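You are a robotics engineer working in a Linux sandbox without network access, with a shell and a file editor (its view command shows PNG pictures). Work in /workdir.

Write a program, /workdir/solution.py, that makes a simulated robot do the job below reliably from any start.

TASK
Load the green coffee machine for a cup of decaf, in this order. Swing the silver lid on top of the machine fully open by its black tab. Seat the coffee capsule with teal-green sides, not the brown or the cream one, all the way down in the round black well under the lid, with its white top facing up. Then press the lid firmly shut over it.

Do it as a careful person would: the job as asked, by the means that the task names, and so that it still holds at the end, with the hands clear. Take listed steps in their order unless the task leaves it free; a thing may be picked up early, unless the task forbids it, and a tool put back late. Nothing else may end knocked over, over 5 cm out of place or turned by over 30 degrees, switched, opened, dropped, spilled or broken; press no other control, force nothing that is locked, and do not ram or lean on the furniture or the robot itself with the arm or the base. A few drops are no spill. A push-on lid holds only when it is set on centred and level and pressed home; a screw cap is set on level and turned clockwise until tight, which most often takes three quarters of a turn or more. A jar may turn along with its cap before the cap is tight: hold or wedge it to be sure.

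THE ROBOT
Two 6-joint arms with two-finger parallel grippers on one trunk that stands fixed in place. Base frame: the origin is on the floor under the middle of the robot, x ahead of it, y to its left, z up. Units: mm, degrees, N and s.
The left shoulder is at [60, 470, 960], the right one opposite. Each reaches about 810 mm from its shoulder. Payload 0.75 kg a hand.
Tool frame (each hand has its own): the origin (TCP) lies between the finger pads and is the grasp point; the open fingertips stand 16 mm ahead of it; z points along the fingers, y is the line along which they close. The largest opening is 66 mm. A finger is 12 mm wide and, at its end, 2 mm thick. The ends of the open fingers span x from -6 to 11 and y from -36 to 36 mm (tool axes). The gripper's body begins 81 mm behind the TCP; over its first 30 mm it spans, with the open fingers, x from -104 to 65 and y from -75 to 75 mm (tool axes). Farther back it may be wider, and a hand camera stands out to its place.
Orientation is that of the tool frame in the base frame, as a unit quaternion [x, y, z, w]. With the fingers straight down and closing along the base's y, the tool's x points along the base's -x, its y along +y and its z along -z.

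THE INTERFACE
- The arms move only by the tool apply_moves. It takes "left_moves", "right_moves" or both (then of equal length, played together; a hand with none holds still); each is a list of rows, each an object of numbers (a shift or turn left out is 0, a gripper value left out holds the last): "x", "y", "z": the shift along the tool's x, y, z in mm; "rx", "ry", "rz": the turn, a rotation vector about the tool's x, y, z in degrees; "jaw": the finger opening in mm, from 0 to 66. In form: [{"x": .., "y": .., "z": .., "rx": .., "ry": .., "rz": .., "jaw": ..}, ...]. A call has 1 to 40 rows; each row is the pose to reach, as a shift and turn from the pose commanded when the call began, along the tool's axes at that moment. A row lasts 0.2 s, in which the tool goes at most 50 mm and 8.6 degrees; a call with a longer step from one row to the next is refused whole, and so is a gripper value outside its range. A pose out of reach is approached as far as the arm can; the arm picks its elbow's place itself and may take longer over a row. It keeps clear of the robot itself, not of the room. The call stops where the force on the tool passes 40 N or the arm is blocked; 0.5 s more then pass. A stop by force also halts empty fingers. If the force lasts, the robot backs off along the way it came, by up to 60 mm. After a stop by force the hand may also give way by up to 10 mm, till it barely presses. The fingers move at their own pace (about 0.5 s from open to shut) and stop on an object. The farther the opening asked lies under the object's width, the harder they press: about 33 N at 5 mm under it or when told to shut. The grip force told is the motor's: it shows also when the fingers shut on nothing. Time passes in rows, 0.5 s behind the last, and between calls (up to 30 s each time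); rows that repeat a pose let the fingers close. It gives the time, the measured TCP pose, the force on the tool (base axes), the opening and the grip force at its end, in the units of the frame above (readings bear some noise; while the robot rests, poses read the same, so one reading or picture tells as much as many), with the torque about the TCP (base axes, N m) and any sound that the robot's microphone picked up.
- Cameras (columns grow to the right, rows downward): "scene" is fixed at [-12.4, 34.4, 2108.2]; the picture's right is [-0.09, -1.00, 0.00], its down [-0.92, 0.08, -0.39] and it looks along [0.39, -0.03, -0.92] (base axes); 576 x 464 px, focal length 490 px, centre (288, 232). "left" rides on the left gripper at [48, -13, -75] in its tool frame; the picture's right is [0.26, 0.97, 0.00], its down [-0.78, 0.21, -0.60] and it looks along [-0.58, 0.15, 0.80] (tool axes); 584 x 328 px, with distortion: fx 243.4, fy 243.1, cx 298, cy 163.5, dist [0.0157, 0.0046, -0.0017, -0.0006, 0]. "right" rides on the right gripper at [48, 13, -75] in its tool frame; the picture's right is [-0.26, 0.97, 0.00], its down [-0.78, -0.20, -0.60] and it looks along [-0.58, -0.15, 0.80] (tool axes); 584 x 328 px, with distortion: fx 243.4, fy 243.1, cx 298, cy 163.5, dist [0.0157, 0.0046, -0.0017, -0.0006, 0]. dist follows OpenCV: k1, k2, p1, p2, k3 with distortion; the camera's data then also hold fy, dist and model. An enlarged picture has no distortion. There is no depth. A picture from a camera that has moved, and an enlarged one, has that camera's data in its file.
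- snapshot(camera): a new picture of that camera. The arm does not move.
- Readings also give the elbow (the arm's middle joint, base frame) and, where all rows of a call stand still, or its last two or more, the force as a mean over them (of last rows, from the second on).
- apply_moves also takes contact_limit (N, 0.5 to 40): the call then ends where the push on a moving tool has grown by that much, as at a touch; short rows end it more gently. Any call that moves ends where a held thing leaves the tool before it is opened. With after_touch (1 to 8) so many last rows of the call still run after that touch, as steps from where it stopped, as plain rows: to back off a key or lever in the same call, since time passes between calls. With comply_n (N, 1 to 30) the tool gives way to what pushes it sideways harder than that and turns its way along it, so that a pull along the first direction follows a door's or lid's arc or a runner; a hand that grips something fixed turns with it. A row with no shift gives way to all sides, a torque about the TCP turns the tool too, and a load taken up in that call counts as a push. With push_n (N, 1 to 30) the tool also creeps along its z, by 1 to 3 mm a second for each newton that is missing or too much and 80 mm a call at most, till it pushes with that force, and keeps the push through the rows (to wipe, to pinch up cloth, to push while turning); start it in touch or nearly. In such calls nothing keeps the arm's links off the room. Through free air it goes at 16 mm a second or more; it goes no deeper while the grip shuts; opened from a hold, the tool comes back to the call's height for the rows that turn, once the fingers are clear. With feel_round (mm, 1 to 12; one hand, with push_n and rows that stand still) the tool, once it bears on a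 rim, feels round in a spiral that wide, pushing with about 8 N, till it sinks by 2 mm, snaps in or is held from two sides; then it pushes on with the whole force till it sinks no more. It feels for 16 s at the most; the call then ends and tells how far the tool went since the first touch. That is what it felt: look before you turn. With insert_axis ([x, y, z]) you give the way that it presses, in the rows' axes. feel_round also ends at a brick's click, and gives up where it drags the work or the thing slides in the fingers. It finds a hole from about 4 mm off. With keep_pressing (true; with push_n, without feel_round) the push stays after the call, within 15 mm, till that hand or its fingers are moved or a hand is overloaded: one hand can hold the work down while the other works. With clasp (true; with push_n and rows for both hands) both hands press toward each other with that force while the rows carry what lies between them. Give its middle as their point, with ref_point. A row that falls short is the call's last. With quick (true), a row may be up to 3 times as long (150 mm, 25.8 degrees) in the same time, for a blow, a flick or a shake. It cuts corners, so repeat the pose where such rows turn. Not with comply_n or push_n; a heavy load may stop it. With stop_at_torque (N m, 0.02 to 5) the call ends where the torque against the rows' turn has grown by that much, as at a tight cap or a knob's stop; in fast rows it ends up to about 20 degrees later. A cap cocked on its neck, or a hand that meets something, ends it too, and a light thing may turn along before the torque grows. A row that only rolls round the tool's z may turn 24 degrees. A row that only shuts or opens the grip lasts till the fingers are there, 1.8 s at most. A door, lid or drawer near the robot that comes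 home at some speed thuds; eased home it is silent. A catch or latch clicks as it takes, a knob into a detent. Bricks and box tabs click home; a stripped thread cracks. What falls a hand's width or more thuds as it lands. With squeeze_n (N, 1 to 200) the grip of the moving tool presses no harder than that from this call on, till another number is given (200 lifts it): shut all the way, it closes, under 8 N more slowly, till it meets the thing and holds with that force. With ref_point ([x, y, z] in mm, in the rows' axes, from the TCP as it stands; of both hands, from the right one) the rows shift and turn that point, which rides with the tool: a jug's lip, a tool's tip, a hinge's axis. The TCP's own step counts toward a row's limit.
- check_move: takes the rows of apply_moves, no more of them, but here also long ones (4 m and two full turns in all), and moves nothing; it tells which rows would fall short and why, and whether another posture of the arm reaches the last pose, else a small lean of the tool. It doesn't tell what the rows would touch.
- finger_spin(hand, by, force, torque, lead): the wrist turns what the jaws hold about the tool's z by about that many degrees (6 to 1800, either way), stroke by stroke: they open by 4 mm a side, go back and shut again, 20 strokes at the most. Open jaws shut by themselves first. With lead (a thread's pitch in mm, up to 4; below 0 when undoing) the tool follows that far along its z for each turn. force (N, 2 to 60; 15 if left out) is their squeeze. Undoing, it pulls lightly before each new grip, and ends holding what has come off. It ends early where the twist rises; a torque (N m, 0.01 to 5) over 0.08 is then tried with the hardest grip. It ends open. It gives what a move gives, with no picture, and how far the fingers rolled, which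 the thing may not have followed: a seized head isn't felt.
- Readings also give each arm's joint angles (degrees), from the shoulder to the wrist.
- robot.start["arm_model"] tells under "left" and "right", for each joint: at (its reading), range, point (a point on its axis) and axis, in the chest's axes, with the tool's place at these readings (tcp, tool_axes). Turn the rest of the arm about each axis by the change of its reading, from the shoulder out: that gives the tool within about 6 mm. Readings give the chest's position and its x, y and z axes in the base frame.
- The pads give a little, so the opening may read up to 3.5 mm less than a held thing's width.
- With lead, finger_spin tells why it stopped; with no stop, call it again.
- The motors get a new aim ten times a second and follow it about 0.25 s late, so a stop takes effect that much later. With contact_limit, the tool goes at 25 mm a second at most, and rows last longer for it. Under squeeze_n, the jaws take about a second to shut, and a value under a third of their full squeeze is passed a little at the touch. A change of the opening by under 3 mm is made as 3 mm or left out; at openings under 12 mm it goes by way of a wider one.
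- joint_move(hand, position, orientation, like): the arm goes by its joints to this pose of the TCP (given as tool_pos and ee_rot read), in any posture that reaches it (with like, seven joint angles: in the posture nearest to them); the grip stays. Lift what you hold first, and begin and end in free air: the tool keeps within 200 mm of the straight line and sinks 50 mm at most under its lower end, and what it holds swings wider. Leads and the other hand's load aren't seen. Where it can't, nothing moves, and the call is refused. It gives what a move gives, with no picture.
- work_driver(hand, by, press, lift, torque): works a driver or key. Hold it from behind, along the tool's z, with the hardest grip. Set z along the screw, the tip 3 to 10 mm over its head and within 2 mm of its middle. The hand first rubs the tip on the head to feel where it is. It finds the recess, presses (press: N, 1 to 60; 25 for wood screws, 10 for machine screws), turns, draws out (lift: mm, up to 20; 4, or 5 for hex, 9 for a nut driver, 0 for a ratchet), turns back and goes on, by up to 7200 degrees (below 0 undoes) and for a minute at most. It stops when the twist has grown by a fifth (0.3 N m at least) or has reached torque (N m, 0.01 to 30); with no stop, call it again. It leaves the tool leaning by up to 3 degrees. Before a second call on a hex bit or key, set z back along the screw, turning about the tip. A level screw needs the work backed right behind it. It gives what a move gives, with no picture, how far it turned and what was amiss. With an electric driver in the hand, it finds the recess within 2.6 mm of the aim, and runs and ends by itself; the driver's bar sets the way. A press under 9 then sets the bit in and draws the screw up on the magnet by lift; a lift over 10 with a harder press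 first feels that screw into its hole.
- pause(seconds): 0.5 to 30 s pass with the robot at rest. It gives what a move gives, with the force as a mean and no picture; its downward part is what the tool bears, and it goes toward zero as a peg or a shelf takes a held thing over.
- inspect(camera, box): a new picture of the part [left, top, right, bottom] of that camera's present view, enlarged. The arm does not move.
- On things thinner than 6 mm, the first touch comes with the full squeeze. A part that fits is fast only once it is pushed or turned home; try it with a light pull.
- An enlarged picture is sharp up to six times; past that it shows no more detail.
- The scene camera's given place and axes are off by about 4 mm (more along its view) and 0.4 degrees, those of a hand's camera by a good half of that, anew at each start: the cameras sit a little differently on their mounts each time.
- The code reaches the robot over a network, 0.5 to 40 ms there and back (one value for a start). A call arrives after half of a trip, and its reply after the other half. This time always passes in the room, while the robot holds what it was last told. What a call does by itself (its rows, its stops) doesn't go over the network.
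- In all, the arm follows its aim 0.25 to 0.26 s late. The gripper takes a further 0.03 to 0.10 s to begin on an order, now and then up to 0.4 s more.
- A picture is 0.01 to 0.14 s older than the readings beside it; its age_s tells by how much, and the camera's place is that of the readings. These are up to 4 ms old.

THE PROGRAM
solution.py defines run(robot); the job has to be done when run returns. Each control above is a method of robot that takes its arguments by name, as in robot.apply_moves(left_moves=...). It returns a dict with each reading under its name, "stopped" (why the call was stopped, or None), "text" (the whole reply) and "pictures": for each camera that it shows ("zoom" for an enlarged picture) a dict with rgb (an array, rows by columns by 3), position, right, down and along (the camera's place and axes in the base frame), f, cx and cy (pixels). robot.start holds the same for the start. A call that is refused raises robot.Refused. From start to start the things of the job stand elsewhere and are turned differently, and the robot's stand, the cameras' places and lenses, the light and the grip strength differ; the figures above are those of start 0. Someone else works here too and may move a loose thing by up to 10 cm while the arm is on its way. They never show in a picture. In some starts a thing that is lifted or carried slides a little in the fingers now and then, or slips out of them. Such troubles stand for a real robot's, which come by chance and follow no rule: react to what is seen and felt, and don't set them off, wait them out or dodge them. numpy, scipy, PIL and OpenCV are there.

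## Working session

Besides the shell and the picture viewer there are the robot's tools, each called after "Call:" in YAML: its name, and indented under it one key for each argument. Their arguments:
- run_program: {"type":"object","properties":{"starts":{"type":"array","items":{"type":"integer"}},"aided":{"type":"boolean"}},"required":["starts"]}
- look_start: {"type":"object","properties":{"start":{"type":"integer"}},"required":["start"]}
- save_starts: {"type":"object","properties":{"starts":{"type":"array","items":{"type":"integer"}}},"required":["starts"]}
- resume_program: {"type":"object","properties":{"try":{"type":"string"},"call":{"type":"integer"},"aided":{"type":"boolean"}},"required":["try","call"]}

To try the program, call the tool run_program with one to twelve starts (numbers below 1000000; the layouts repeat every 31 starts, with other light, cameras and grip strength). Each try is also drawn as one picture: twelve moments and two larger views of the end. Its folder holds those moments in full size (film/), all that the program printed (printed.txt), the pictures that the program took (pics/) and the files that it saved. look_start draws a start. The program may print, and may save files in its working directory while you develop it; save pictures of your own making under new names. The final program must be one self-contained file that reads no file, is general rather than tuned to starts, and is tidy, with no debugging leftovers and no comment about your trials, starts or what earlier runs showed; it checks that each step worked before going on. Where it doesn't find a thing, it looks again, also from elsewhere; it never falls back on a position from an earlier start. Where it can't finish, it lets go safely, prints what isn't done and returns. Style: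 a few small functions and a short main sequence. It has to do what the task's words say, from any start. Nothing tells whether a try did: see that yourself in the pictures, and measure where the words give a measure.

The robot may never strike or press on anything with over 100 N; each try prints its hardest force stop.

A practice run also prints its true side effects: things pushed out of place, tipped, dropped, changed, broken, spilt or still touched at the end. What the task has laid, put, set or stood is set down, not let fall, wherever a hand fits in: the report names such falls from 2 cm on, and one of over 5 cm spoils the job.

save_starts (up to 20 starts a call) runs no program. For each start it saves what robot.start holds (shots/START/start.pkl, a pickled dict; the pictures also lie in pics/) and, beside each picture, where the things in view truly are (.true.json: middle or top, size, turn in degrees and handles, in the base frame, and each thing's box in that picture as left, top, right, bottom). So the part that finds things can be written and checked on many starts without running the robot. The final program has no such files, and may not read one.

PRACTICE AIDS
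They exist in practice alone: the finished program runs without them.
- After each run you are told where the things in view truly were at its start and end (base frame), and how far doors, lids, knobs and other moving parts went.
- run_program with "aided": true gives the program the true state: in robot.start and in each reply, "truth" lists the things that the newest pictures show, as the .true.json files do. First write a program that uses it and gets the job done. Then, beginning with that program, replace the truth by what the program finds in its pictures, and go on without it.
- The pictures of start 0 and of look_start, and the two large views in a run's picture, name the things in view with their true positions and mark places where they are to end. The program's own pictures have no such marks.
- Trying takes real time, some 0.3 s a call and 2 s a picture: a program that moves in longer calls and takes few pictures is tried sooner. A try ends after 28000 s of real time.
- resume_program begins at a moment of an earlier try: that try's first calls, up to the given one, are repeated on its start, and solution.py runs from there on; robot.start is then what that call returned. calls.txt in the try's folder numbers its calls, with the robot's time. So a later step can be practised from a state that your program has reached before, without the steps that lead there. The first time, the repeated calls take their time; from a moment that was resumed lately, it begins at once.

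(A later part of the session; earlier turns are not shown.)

Call:
run_program:
  starts: [3007,3008,3009,3010,3011,3012,3013,3014,3015,3016,3017,3018]

```text
start 3007: the program ran to its end; ended at 186 s after 153 calls; force stops 0; side effects: none; picture: runs/036_start3007/film.png
truly, at the start (base frame, mm): coffee machine lid middle [440.0, 101.0, 1173.0], turned to -0.0 degrees (shut 0.0, open 100.0); decaf coffee capsule middle [354.0, -266.0, 948.0], turned 43.0 degrees; coffee machine capsule well top [440.0, 105.0, 1136.0], turned 0.0 degrees; coffee machine plug middle [340.0, 373.0, 1026.0], turned 0.0 degrees; coffee machine cord middle [356.0, 327.0, 951.0]; coffee machine small cup key middle [410.0, 220.0, 1138.0], slid to -0.0 (shut 0.0, open 2.0); coffee machine large cup key middle [470.0, 220.0, 1138.0], slid to -0.0 (shut 0.0, open 2.0); coffee machine middle [497.0, 155.0, 1052.0], turned 0.0 degrees; coffee machine tank middle [568.0, 220.0, 1034.0], turned 0.0 degrees; milk frother plug middle [680.0, 373.0, 1026.0], turned 0.0 degrees
truly, at the end (base frame, mm): coffee machine lid middle [440.0, 101.0, 1173.0], turned to -0.0 degrees (shut 0.0, open 100.0); decaf coffee capsule middle [439.0, 105.0, 1148.0], turned 108.0 degrees; coffee machine capsule well top [440.0, 105.0, 1136.0], turned 0.0 degrees; coffee machine plug middle [340.0, 373.0, 1026.0], turned 0.0 degrees; coffee machine small cup key middle [410.0, 220.0, 1138.0], slid to -0.0 (shut 0.0, open 2.0); coffee machine large cup key middle [470.0, 220.0, 1138.0], slid to -0.0 (shut 0.0, open 2.0); coffee machine cord middle [356.0, 327.0, 951.0]; coffee machine middle [498.0, 155.0, 1052.0], turned 0.0 degrees; coffee machine tank middle [568.0, 220.0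, 1034.0], turned 0.0 degrees
truly, parts that move: coffee machine lid turns from 0 (shut) to 100 (open) degrees: -0 at the start, -0 to 100 on the way, -0 at the end; coffee machine small cup key slides from 0 (shut) to 2 (open) mm: -0 at the start, -0 to -0 on the way, -0 at the end; coffee machine large cup key slides from 0 (shut) to 2 (open) mm: -0 at the start, -0 to -0 on the way, -0 at the end; milk frother start key slides from 0 (shut) to 2 (open) mm: -0 at the start, -0 to -0 on the way, -0 at the end
load_capsule: the right hand's camera does not show the thing where it was
The machine is loaded and shut.

start 3008: the program ran to its end; ended at 188 s after 162 calls; force stops 0; side effects: none; picture: runs/036_start3008/film.png
truly, at the start (base frame, mm): coffee machine lid middle [490.0, 101.0, 1173.0], turned to -0.0 degrees (shut 0.0, open 100.0); decaf coffee capsule middle [336.0, -245.0, 948.0], turned 151.0 degrees; coffee machine capsule well top [490.0, 105.0, 1136.0], turned 0.0 degrees; coffee machine plug middle [390.0, 373.0, 1026.0], turned 0.0 degrees; coffee machine cord middle [406.0, 327.0, 951.0]; coffee machine small cup key middle [460.0, 220.0, 1138.0], slid to -0.0 (shut 0.0, open 2.0); coffee machine large cup key middle [520.0, 220.0, 1138.0], slid to -0.0 (shut 0.0, open 2.0); coffee machine middle [547.0, 155.0, 1052.0], turned 0.0 degrees; coffee machine tank middle [618.0, 220.0, 1034.0], turned 0.0 degrees
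truly, at the end (base frame, mm): coffee machine lid middle [490.0, 102.0, 1173.0], turned to -0.0 degrees (shut 0.0, open 100.0); coffee machine capsule well top [490.0, 105.0, 1136.0], turned 0.0 degrees; coffee machine plug middle [390.0, 373.0, 1026.0], turned 0.0 degrees; coffee machine small cup key middle [460.0, 220.0, 1138.0], slid to -0.0 (shut 0.0, open 2.0); coffee machine large cup key middle [520.0, 220.0, 1138.0], slid to -0.0 (shut 0.0, open 2.0); coffee machine cord middle [406.0, 327.0, 951.0]; coffee machine middle [547.0, 155.0, 1052.0], turned 0.0 degrees; coffee machine tank middle [618.0, 220.0, 1034.0], turned 0.0 degrees
truly, parts that move: coffee machine lid turns from 0 (shut) to 100 (open) degrees: -0 at the start, -0 to 100 on the way, -0 at the end; coffee machine small cup key slides from 0 (shut) to 2 (open) mm: -0 at the start, -0 to -0 on the way, -0 at the end; coffee machine large cup key slides from 0 (shut) to 2 (open) mm: -0 at the start, -0 to -0 on the way, -0 at the end; milk frother start key slides from 0 (shut) to 2 (open) mm: -0 at the start, -0 to -0 on the way, -0 at the end
load_capsule: the left hand's camera does not show the thing where it was
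The machine is loaded and shut.

start 3009: the program ran to its end; ended at 190 s after 164 calls; force stops 0; side effects: none; picture: runs/036_start3009/film.png
truly, at the start (base frame, mm): coffee machine lid middle [490.0, 101.0, 1173.0], turned to -0.0 degrees (shut 0.0, open 100.0); decaf coffee capsule middle [367.0, -278.0, 948.0], turned -142.0 degrees; coffee machine capsule well top [490.0, 105.0, 1136.0], turned 0.0 degrees; coffee machine plug middle [390.0, 373.0, 1026.0], turned 0.0 degrees; coffee machine cord middle [406.0, 327.0, 951.0]; coffee machine small cup key middle [460.0, 220.0, 1138.0], slid to -0.0 (shut 0.0, open 2.0); coffee machine large cup key middle [520.0, 220.0, 1138.0], slid to -0.0 (shut 0.0, open 2.0); coffee machine middle [547.0, 155.0, 1052.0], turned 0.0 degrees; coffee machine tank middle [618.0, 220.0, 1034.0], turned 0.0 degrees
truly, at the end (base frame, mm): coffee machine lid middle [490.0, 101.0, 1173.0], turned to -0.0 degrees (shut 0.0, open 100.0); decaf coffee capsule middle [491.0, 105.0, 1148.0], turned -62.0 degrees; coffee machine capsule well top [490.0, 105.0, 1136.0], turned 0.0 degrees; coffee machine plug middle [390.0, 373.0, 1026.0], turned 0.0 degrees; coffee machine small cup key middle [460.0, 220.0, 1138.0], slid to -0.0 (shut 0.0, open 2.0); coffee machine large cup key middle [520.0, 220.0, 1138.0], slid to -0.0 (shut 0.0, open 2.0); coffee machine cord middle [406.0, 327.0, 951.0]; coffee machine middle [548.0, 155.0, 1052.0], turned 0.0 degrees; coffee machine tank middle [618.0, 220.0, 1034.0], turned 0.0 degrees
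truly, parts that move: coffee machine lid turns from 0 (shut) to 100 (open) degrees: -0 at the start, -0 to 100 on the way, -0 at the end; coffee machine small cup key slides from 0 (shut) to 2 (open) mm: -0 at the start, -0 to -0 on the way, -0 at the end; coffee machine large cup key slides from 0 (shut) to 2 (open) mm: -0 at the start, -0 to -0 on the way, -0 at the end; milk frother start key slides from 0 (shut) to 2 (open) mm: -0 at the start, -0 to -0 on the way, -0 at the end
load_capsule: the left hand's camera does not show the thing where it was
The machine is loaded and shut.

start 3010: the program ran to its end; ended at 164 s after 142 calls; force stops 0; side effects: none; picture: runs/036_start3010/film.png
truly, at the start (base frame, mm): coffee machine lid middle [440.0, 51.0, 1173.0], turned to -0.0 degrees (shut 0.0, open 100.0); decaf coffee capsule middle [340.0, -372.0, 948.0], turned 64.0 degrees; coffee machine capsule well top [440.0, 55.0, 1136.0], turned 0.0 degrees; coffee machine plug middle [340.0, 323.0, 1026.0], turned 0.0 degrees; coffee machine cord middle [356.0, 277.0, 951.0]; coffee machine small cup key middle [410.0, 170.0, 1138.0], slid to -0.0 (shut 0.0, open 2.0); coffee machine large cup key middle [470.0, 170.0, 1138.0], slid to -0.0 (shut 0.0, open 2.0); coffee machine middle [497.0, 105.0, 1052.0], turned 0.0 degrees; stirring spoon middle [480.0, -160.0, 940.0], turned -165.0 degrees; coffee machine tank middle [568.0, 170.0, 1034.0], turned 0.0 degrees; milk frother plug middle [680.0, 323.0, 1026.0], turned 0.0 degrees
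truly, at the end (base frame, mm): coffee machine lid middle [440.0, 51.0, 1173.0], turned to -0.0 degrees (shut 0.0, open 100.0); decaf coffee capsule middle [441.0, 54.0, 1148.0], turned 147.0 degrees; coffee machine capsule well top [440.0, 55.0, 1136.0], turned 0.0 degrees; coffee machine plug middle [340.0, 323.0, 1026.0], turned 0.0 degrees; coffee machine small cup key middle [410.0, 170.0, 1138.0], slid to -0.0 (shut 0.0, open 2.0); coffee machine large cup key middle [470.0, 170.0, 1138.0], slid to -0.0 (shut 0.0, open 2.0); coffee machine cord middle [356.0, 276.0, 951.0]; coffee machine middle [498.0, 105.0, 1052.0], turned 0.0 degrees; coffee machine tank middle [568.0, 170.0, 1034.0], turned 0.0 degrees
truly, parts that move: coffee machine lid turns from 0 (shut) to 100 (open) degrees: -0 at the start, -0 to 100 on the way, -0 at the end; coffee machine small cup key slides from 0 (shut) to 2 (open) mm: -0 at the start, -0 to -0 on the way, -0 at the end; coffee machine large cup key slides from 0 (shut) to 2 (open) mm: -0 at the start, -0 to -0 on the way, -0 at the end
The machine is loaded and shut.

start 3011: the program ran to its end; ended at 175 s after 146 calls; force stops 1, the hardest at 40 N; side effects: none; picture: runs/036_start3011/film.png
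truly, at the start (base frame, mm): coffee machine lid middle [440.0, 51.0, 1173.0], turned to -0.0 degrees (shut 0.0, open 100.0); decaf coffee capsule middle [299.0, -308.0, 948.0], turned 1.0 degrees; coffee machine capsule well top [440.0, 55.0, 1136.0], turned 0.0 degrees; coffee machine plug middle [340.0, 323.0, 1026.0], turned 0.0 degrees; coffee machine cord middle [356.0, 277.0, 951.0]; coffee machine small cup key middle [410.0, 170.0, 1138.0], slid to -0.0 (shut 0.0, open 2.0); coffee machine large cup key middle [470.0, 170.0, 1138.0], slid to -0.0 (shut 0.0, open 2.0); coffee machine middle [497.0, 105.0, 1052.0], turned 0.0 degrees; stirring spoon middle [480.0, -160.0, 940.0], turned -165.0 degrees; coffee machine tank middle [568.0, 170.0, 1034.0], turned 0.0 degrees; milk frother plug middle [680.0, 323.0, 1026.0], turned 0.0 degrees
truly, at the end (base frame, mm): coffee machine lid middle [440.0, 52.0, 1173.0], turned to -0.0 degrees (shut 0.0, open 100.0); coffee machine capsule well top [440.0, 56.0, 1136.0], turned 0.0 degrees; coffee machine plug middle [340.0, 323.0, 1026.0], turned 0.0 degrees; coffee machine small cup key middle [410.0, 171.0, 1138.0], slid to -0.0 (shut 0.0, open 2.0); coffee machine large cup key middle [470.0, 171.0, 1138.0], slid to -0.0 (shut 0.0, open 2.0); coffee machine cord middle [356.0, 277.0, 951.0]; coffee machine middle [497.0, 105.0, 1052.0], turned 0.0 degrees; coffee machine tank middle [568.0, 170.0, 1034.0], turned 0.0 degrees
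truly, parts that move: coffee machine lid turns from 0 (shut) to 100 (open) degrees: -0 at the start, -0 to 100 on the way, -0 at the end; coffee machine small cup key slides from 0 (shut) to 2 (open) mm: -0 at the start, -0 to -0 on the way, -0 at the end; coffee machine large cup key slides from 0 (shut) to 2 (open) mm: -0 at the start, -0 to -0 on the way, -0 at the end; milk frother start key slides from 0 (shut) to 2 (open) mm: -0 at the start, -0 to -0 on the way, -0 at the end
The machine is loaded and shut.

start 3012: the program ran to its end; ended at 166 s after 143 calls; force stops 0; side effects: none; picture: runs/036_start3012/film.png
truly, at the start (base frame, mm): coffee machine lid middle [440.0, 51.0, 1173.0], turned to -0.0 degrees (shut 0.0, open 100.0); decaf coffee capsule middle [302.0, -275.0, 948.0], turned 95.0 degrees; coffee machine capsule well top [440.0, 55.0, 1136.0], turned 0.0 degrees; coffee machine plug middle [340.0, 323.0, 1026.0], turned 0.0 degrees; coffee machine cord middle [356.0, 277.0, 951.0]; coffee machine small cup key middle [410.0, 170.0, 1138.0], slid to -0.0 (shut 0.0, open 2.0); coffee machine large cup key middle [470.0, 170.0, 1138.0], slid to -0.0 (shut 0.0, open 2.0); coffee machine middle [497.0, 105.0, 1052.0], turned 0.0 degrees; stirring spoon middle [480.0, -160.0, 940.0], turned -165.0 degrees; coffee machine tank middle [568.0, 170.0, 1034.0], turned 0.0 degrees; milk frother plug middle [680.0, 323.0, 1026.0], turned 0.0 degrees
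truly, at the end (base frame, mm): coffee machine lid middle [440.0, 52.0, 1173.0], turned to -0.0 degrees (shut 0.0, open 100.0); decaf coffee capsule middle [440.0, 56.0, 1148.0], turned 151.0 degrees; coffee machine capsule well top [440.0, 55.0, 1136.0], turned 0.0 degrees; coffee machine plug middle [340.0, 323.0, 1026.0], turned 0.0 degrees; coffee machine small cup key middle [410.0, 170.0, 1138.0], slid to -0.0 (shut 0.0, open 2.0); coffee machine large cup key middle [470.0, 170.0, 1138.0], slid to -0.0 (shut 0.0, open 2.0); coffee machine cord middle [356.0, 277.0, 951.0]; coffee machine middle [497.0, 105.0, 1052.0], turned 0.0 degrees; coffee machine tank middle [568.0, 170.0, 1034.0], turned 0.0 degrees
truly, parts that move: coffee machine lid turns from 0 (shut) to 100 (open) degrees: -0 at the start, -0 to 100 on the way, -0 at the end; coffee machine small cup key slides from 0 (shut) to 2 (open) mm: -0 at the start, -0 to -0 on the way, -0 at the end; coffee machine large cup key slides from 0 (shut) to 2 (open) mm: -0 at the start, -0 to -0 on the way, -0 at the end; milk frother start key slides from 0 (shut) to 2 (open) mm: -0 at the start, -0 to -0 on the way, -0 at the end
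The machine is loaded and shut.

start 3013: the program ran to its end; ended at 187 s after 156 calls; force stops 1, the hardest at 40 N; side effects: none; picture: runs/036_start3013/film.png
truly, at the start (base frame, mm): coffee machine lid middle [440.0, 51.0, 1173.0], turned to -0.0 degrees (shut 0.0, open 100.0); decaf coffee capsule middle [391.0, -305.0, 948.0], turned 141.0 degrees; coffee machine capsule well top [440.0, 55.0, 1136.0], turned 0.0 degrees; coffee machine plug middle [340.0, 323.0, 1026.0], turned 0.0 degrees; coffee machine cord middle [356.0, 277.0, 951.0]; coffee machine small cup key middle [410.0, 170.0, 1138.0], slid to -0.0 (shut 0.0, open 2.0); coffee machine large cup key middle [470.0, 170.0, 1138.0], slid to -0.0 (shut 0.0, open 2.0); coffee machine middle [497.0, 105.0, 1052.0], turned 0.0 degrees; stirring spoon middle [480.0, -160.0, 940.0], turned -165.0 degrees; coffee machine tank middle [568.0, 170.0, 1034.0], turned 0.0 degrees; milk frother plug middle [680.0, 323.0, 1026.0], turned 0.0 degrees
truly, at the end (base frame, mm): coffee machine lid middle [440.0, 51.0, 1173.0], turned to -0.0 degrees (shut 0.0, open 100.0); decaf coffee capsule middle [439.0, 55.0, 1148.0], turned -155.0 degrees; coffee machine capsule well top [440.0, 55.0, 1136.0], turned 0.0 degrees; coffee machine plug middle [340.0, 323.0, 1026.0], turned 0.0 degrees; coffee machine small cup key middle [410.0, 170.0, 1138.0], slid to -0.0 (shut 0.0, open 2.0); coffee machine large cup key middle [470.0, 170.0, 1138.0], slid to -0.0 (shut 0.0, open 2.0); coffee machine cord middle [356.0, 277.0, 951.0]; coffee machine middle [497.0, 105.0, 1052.0], turned 0.0 degrees; coffee machine tank middle [568.0, 170.0, 1034.0], turned 0.0 degrees
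truly, parts that move: coffee machine lid turns from 0 (shut) to 100 (open) degrees: -0 at the start, -0 to 100 on the way, -0 at the end; coffee machine small cup key slides from 0 (shut) to 2 (open) mm: -0 at the start, -0 to -0 on the way, -0 at the end; coffee machine large cup key slides from 0 (shut) to 2 (open) mm: -0 at the start, -0 to -0 on the way, -0 at the end; milk frother start key slides from 0 (shut) to 2 (open) mm: -0 at the start, -0 to -0 on the way, -0 at the end
The machine is loaded and shut.

start 3014: the program ran to its end; ended at 164 s after 140 calls; force stops 0; side effects: none; picture: runs/036_start3014/film.png
truly, at the start (base frame, mm): coffee machine lid middle [440.0, 51.0, 1173.0], turned to -0.0 degrees (shut 0.0, open 100.0); decaf coffee capsule middle [334.0, -370.0, 948.0], turned 71.0 degrees; coffee machine capsule well top [440.0, 55.0, 1136.0], turned 0.0 degrees; coffee machine cord middle [356.0, 277.0, 951.0]; coffee machine small cup key middle [410.0, 170.0, 1138.0], slid to -0.0 (shut 0.0, open 2.0); coffee machine large cup key middle [470.0, 170.0, 1138.0], slid to -0.0 (shut 0.0, open 2.0); coffee machine middle [497.0, 105.0, 1052.0], turned 0.0 degrees; stirring spoon middle [480.0, -160.0, 940.0], turned -165.0 degrees; coffee machine tank middle [568.0, 170.0, 1034.0], turned 0.0 degrees; wrapped shortbread middle [570.0, -180.0, 943.0], turned -150.0 degrees
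truly, at the end (base frame, mm): coffee machine lid middle [441.0, 51.0, 1173.0], turned to -0.0 degrees (shut 0.0, open 100.0); decaf coffee capsule middle [441.0, 55.0, 1148.0], turned 166.0 degrees; coffee machine capsule well top [441.0, 54.0, 1136.0], turned 0.0 degrees; coffee machine small cup key middle [411.0, 169.0, 1138.0], slid to -0.0 (shut 0.0, open 2.0); coffee machine large cup key middle [471.0, 169.0, 1138.0], slid to -0.0 (shut 0.0, open 2.0); coffee machine cord middle [356.0, 276.0, 951.0]; coffee machine middle [498.0, 105.0, 1052.0], turned 0.0 degrees; coffee machine tank middle [569.0, 170.0, 1034.0], turned 0.0 degrees
truly, parts that move: coffee machine lid turns from 0 (shut) to 100 (open) degrees: -0 at the start, -0 to 100 on the way, -0 at the end; coffee machine small cup key slides from 0 (shut) to 2 (open) mm: -0 at the start, -0 to -0 on the way, -0 at the end; coffee machine large cup key slides from 0 (shut) to 2 (open) mm: -0 at the start, -0 to -0 on the way, -0 at the end; milk frother start key slides from 0 (shut) to 2 (open) mm: -0 at the start, -0 to -0 on the way, -0 at the end
The machine is loaded and shut.

start 3015: the program ran to its end; ended at 179 s after 149 calls; force stops 2, the hardest at 40 N; side effects: none; picture: runs/036_start3015/film.png
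truly, at the start (base frame, mm): coffee machine lid middle [490.0, 51.0, 1173.0], turned to -0.0 degrees (shut 0.0, open 100.0); decaf coffee capsule middle [380.0, -367.0, 948.0], turned -143.0 degrees; coffee machine capsule well top [490.0, 55.0, 1136.0], turned 0.0 degrees; coffee machine plug middle [390.0, 323.0, 1026.0], turned 0.0 degrees; coffee machine cord middle [406.0, 277.0, 951.0]; coffee machine small cup key middle [460.0, 170.0, 1138.0], slid to -0.0 (shut 0.0, open 2.0); coffee machine large cup key middle [520.0, 170.0, 1138.0], slid to -0.0 (shut 0.0, open 2.0); coffee machine middle [547.0, 105.0, 1052.0], turned 0.0 degrees; stirring spoon middle [530.0, -160.0, 940.0], turned -165.0 degrees
truly, at the end (base frame, mm): coffee machine lid middle [490.0, 51.0, 1173.0], turned to -0.0 degrees (shut 0.0, open 100.0); decaf coffee capsule middle [492.0, 56.0, 1148.0], turned -71.0 degrees; coffee machine capsule well top [490.0, 55.0, 1136.0], turned 0.0 degrees; coffee machine plug middle [390.0, 323.0, 1026.0], turned 0.0 degrees; coffee machine small cup key middle [460.0, 170.0, 1138.0], slid to -0.0 (shut 0.0, open 2.0); coffee machine cord middle [406.0, 277.0, 951.0]; coffee machine large cup key middle [520.0, 170.0, 1138.0], slid to -0.0 (shut 0.0, open 2.0); coffee machine middle [547.0, 105.0, 1052.0], turned 0.0 degrees
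truly, parts that move: coffee machine lid turns from 0 (shut) to 100 (open) degrees: -0 at the start, -0 to 100 on the way, -0 at the end; coffee machine small cup key slides from 0 (shut) to 2 (open) mm: -0 at the start, -0 to -0 on the way, -0 at the end; coffee machine large cup key slides from 0 (shut) to 2 (open) mm: -0 at the start, -0 to -0 on the way, -0 at the end; milk frother start key slides from 0 (shut) to 2 (open) mm: -0 at the start, -0 to -0 on the way, -0 at the end
The machine is loaded and shut.

start 3016: the program ran to its end; ended at 172 s after 145 calls; force stops 0; side effects: none; picture: runs/036_start3016/film.png
truly, at the start (base frame, mm): coffee machine lid middle [440.0, 51.0, 1173.0], turned to -0.0 degrees (shut 0.0, open 100.0); decaf coffee capsule middle [447.0, -319.0, 948.0], turned -145.0 degrees; coffee machine capsule well top [440.0, 55.0, 1136.0], turned 0.0 degrees; coffee machine plug middle [340.0, 323.0, 1026.0], turned 0.0 degrees; coffee machine cord middle [356.0, 277.0, 951.0]; coffee machine small cup key middle [410.0, 170.0, 1138.0], slid to -0.0 (shut 0.0, open 2.0); coffee machine large cup key middle [470.0, 170.0, 1138.0], slid to -0.0 (shut 0.0, open 2.0); coffee machine middle [497.0, 105.0, 1052.0], turned 0.0 degrees; stirring spoon middle [480.0, -160.0, 940.0], turned -165.0 degrees; coffee machine tank middle [568.0, 170.0, 1034.0], turned 0.0 degrees; milk frother plug middle [680.0, 323.0, 1026.0], turned 0.0 degrees
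truly, at the end (base frame, mm): coffee machine lid middle [440.0, 51.0, 1173.0], turned to -0.0 degrees (shut 0.0, open 100.0); decaf coffee capsule middle [442.0, 56.0, 1148.0], turned -70.0 degrees; coffee machine capsule well top [440.0, 55.0, 1136.0], turned 0.0 degrees; coffee machine plug middle [340.0, 323.0, 1026.0], turned 0.0 degrees; coffee machine small cup key middle [410.0, 170.0, 1138.0], slid to -0.0 (shut 0.0, open 2.0); coffee machine large cup key middle [470.0, 170.0, 1138.0], slid to -0.0 (shut 0.0, open 2.0); coffee machine cord middle [356.0, 277.0, 951.0]; coffee machine middle [497.0, 105.0, 1052.0], turned 0.0 degrees; coffee machine tank middle [568.0, 170.0, 1034.0], turned 0.0 degrees
truly, parts that move: coffee machine lid turns from 0 (shut) to 100 (open) degrees: -0 at the start, -0 to 100 on the way, -0 at the end; coffee machine small cup key slides from 0 (shut) to 2 (open) mm: -0 at the start, -0 to -0 on the way, -0 at the end; coffee machine large cup key slides from 0 (shut) to 2 (open) mm: -0 at the start, -0 to -0 on the way, -0 at the end
The machine is loaded and shut.

start 3017: the program ran to its end; ended at 165 s after 142 calls; force stops 0; side effects: none; picture: runs/036_start3017/film.png
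truly, at the start (base frame, mm): coffee machine lid middle [440.0, 51.0, 1173.0], turned to -0.0 degrees (shut 0.0, open 100.0); decaf coffee capsule middle [441.0, -330.0, 948.0], turned 43.0 degrees; coffee machine capsule well top [440.0, 55.0, 1136.0], turned 0.0 degrees; coffee machine plug middle [340.0, 323.0, 1026.0], turned 0.0 degrees; coffee machine cord middle [356.0, 277.0, 951.0]; coffee machine small cup key middle [410.0, 170.0, 1138.0], slid to -0.0 (shut 0.0, open 2.0); coffee machine large cup key middle [470.0, 170.0, 1138.0], slid to -0.0 (shut 0.0, open 2.0); coffee machine middle [497.0, 105.0, 1052.0], turned 0.0 degrees; stirring spoon middle [480.0, -160.0, 940.0], turned -165.0 degrees; coffee machine tank middle [568.0, 170.0, 1034.0], turned 0.0 degrees; milk frother plug middle [680.0, 323.0, 1026.0], turned 0.0 degrees
truly, at the end (base frame, mm): coffee machine lid middle [440.0, 51.0, 1173.0], turned to -0.0 degrees (shut 0.0, open 100.0); decaf coffee capsule middle [439.0, 58.0, 1148.0], turned 136.0 degrees; coffee machine capsule well top [440.0, 55.0, 1136.0], turned 0.0 degrees; coffee machine plug middle [340.0, 323.0, 1026.0], turned 0.0 degrees; coffee machine small cup key middle [410.0, 170.0, 1138.0], slid to -0.0 (shut 0.0, open 2.0); coffee machine large cup key middle [470.0, 170.0, 1138.0], slid to -0.0 (shut 0.0, open 2.0); coffee machine cord middle [356.0, 277.0, 951.0]; coffee machine middle [497.0, 105.0, 1052.0], turned 0.0 degrees; coffee machine tank middle [568.0, 170.0, 1034.0], turned 0.0 degrees
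truly, parts that move: coffee machine lid turns from 0 (shut) to 100 (open) degrees: -0 at the start, -0 to 100 on the way, -0 at the end; coffee machine small cup key slides from 0 (shut) to 2 (open) mm: -0 at the start, -0 to -0 on the way, -0 at the end; coffee machine large cup key slides from 0 (shut) to 2 (open) mm: -0 at the start, -0 to -0 on the way, -0 at the end; milk frother start key slides from 0 (shut) to 2 (open) mm: -0 at the start, -0 to -0 on the way, -0 at the end
The machine is loaded and shut.

start 3018: the program ran to its end; ended at 167 s after 147 calls; force stops 0; side effects: none; picture: runs/036_start3018/film.png
truly, at the start (base frame, mm): coffee machine lid middle [440.0, 101.0, 1173.0], turned to -0.0 degrees (shut 0.0, open 100.0); decaf coffee capsule middle [332.0, -320.0, 948.0], turned -161.0 degrees; coffee machine capsule well top [440.0, 105.0, 1136.0], turned 0.0 degrees; coffee machine plug middle [340.0, 373.0, 1026.0], turned 0.0 degrees; coffee machine cord middle [356.0, 327.0, 951.0]; coffee machine small cup key middle [410.0, 220.0, 1138.0], slid to -0.0 (shut 0.0, open 2.0); coffee machine large cup key middle [470.0, 220.0, 1138.0], slid to -0.0 (shut 0.0, open 2.0); coffee machine middle [497.0, 155.0, 1052.0], turned 0.0 degrees; coffee machine tank middle [568.0, 220.0, 1034.0], turned 0.0 degrees; milk frother plug middle [680.0, 373.0, 1026.0], turned 0.0 degrees
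truly, at the end (base frame, mm): coffee machine lid middle [439.0, 103.0, 1173.0], turned to -0.0 degrees (shut 0.0, open 100.0); decaf coffee capsule middle [440.0, 110.0, 1148.0], turned -99.0 degrees; coffee machine capsule well top [439.0, 107.0, 1136.0], turned 0.0 degrees; coffee machine plug middle [340.0, 373.0, 1026.0], turned 0.0 degrees; coffee machine small cup key middle [410.0, 222.0, 1138.0], slid to -0.0 (shut 0.0, open 2.0); coffee machine large cup key middle [470.0, 221.0, 1138.0], slid to -0.0 (shut 0.0, open 2.0); coffee machine cord middle [356.0, 327.0, 951.0]; coffee machine middle [497.0, 156.0, 1052.0], turned 0.0 degrees; coffee machine tank middle [568.0, 221.0, 1034.0], turned 0.0 degrees
truly, parts that move: coffee machine lid turns from 0 (shut) to 100 (open) degrees: -0 at the start, -0 to 100 on the way, -0 at the end; coffee machine small cup key slides from 0 (shut) to 2 (open) mm: -0 at the start, -0 to -0 on the way, -0 at the end; coffee machine large cup key slides from 0 (shut) to 2 (open) mm: -0 at the start, -0 to -0 on the way, -0 at the end; milk frother start key slides from 0 (shut) to 2 (open) mm: -0 at the start, -0 to -0 on the way, -0 at the end
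The machine is loaded and shut.
```

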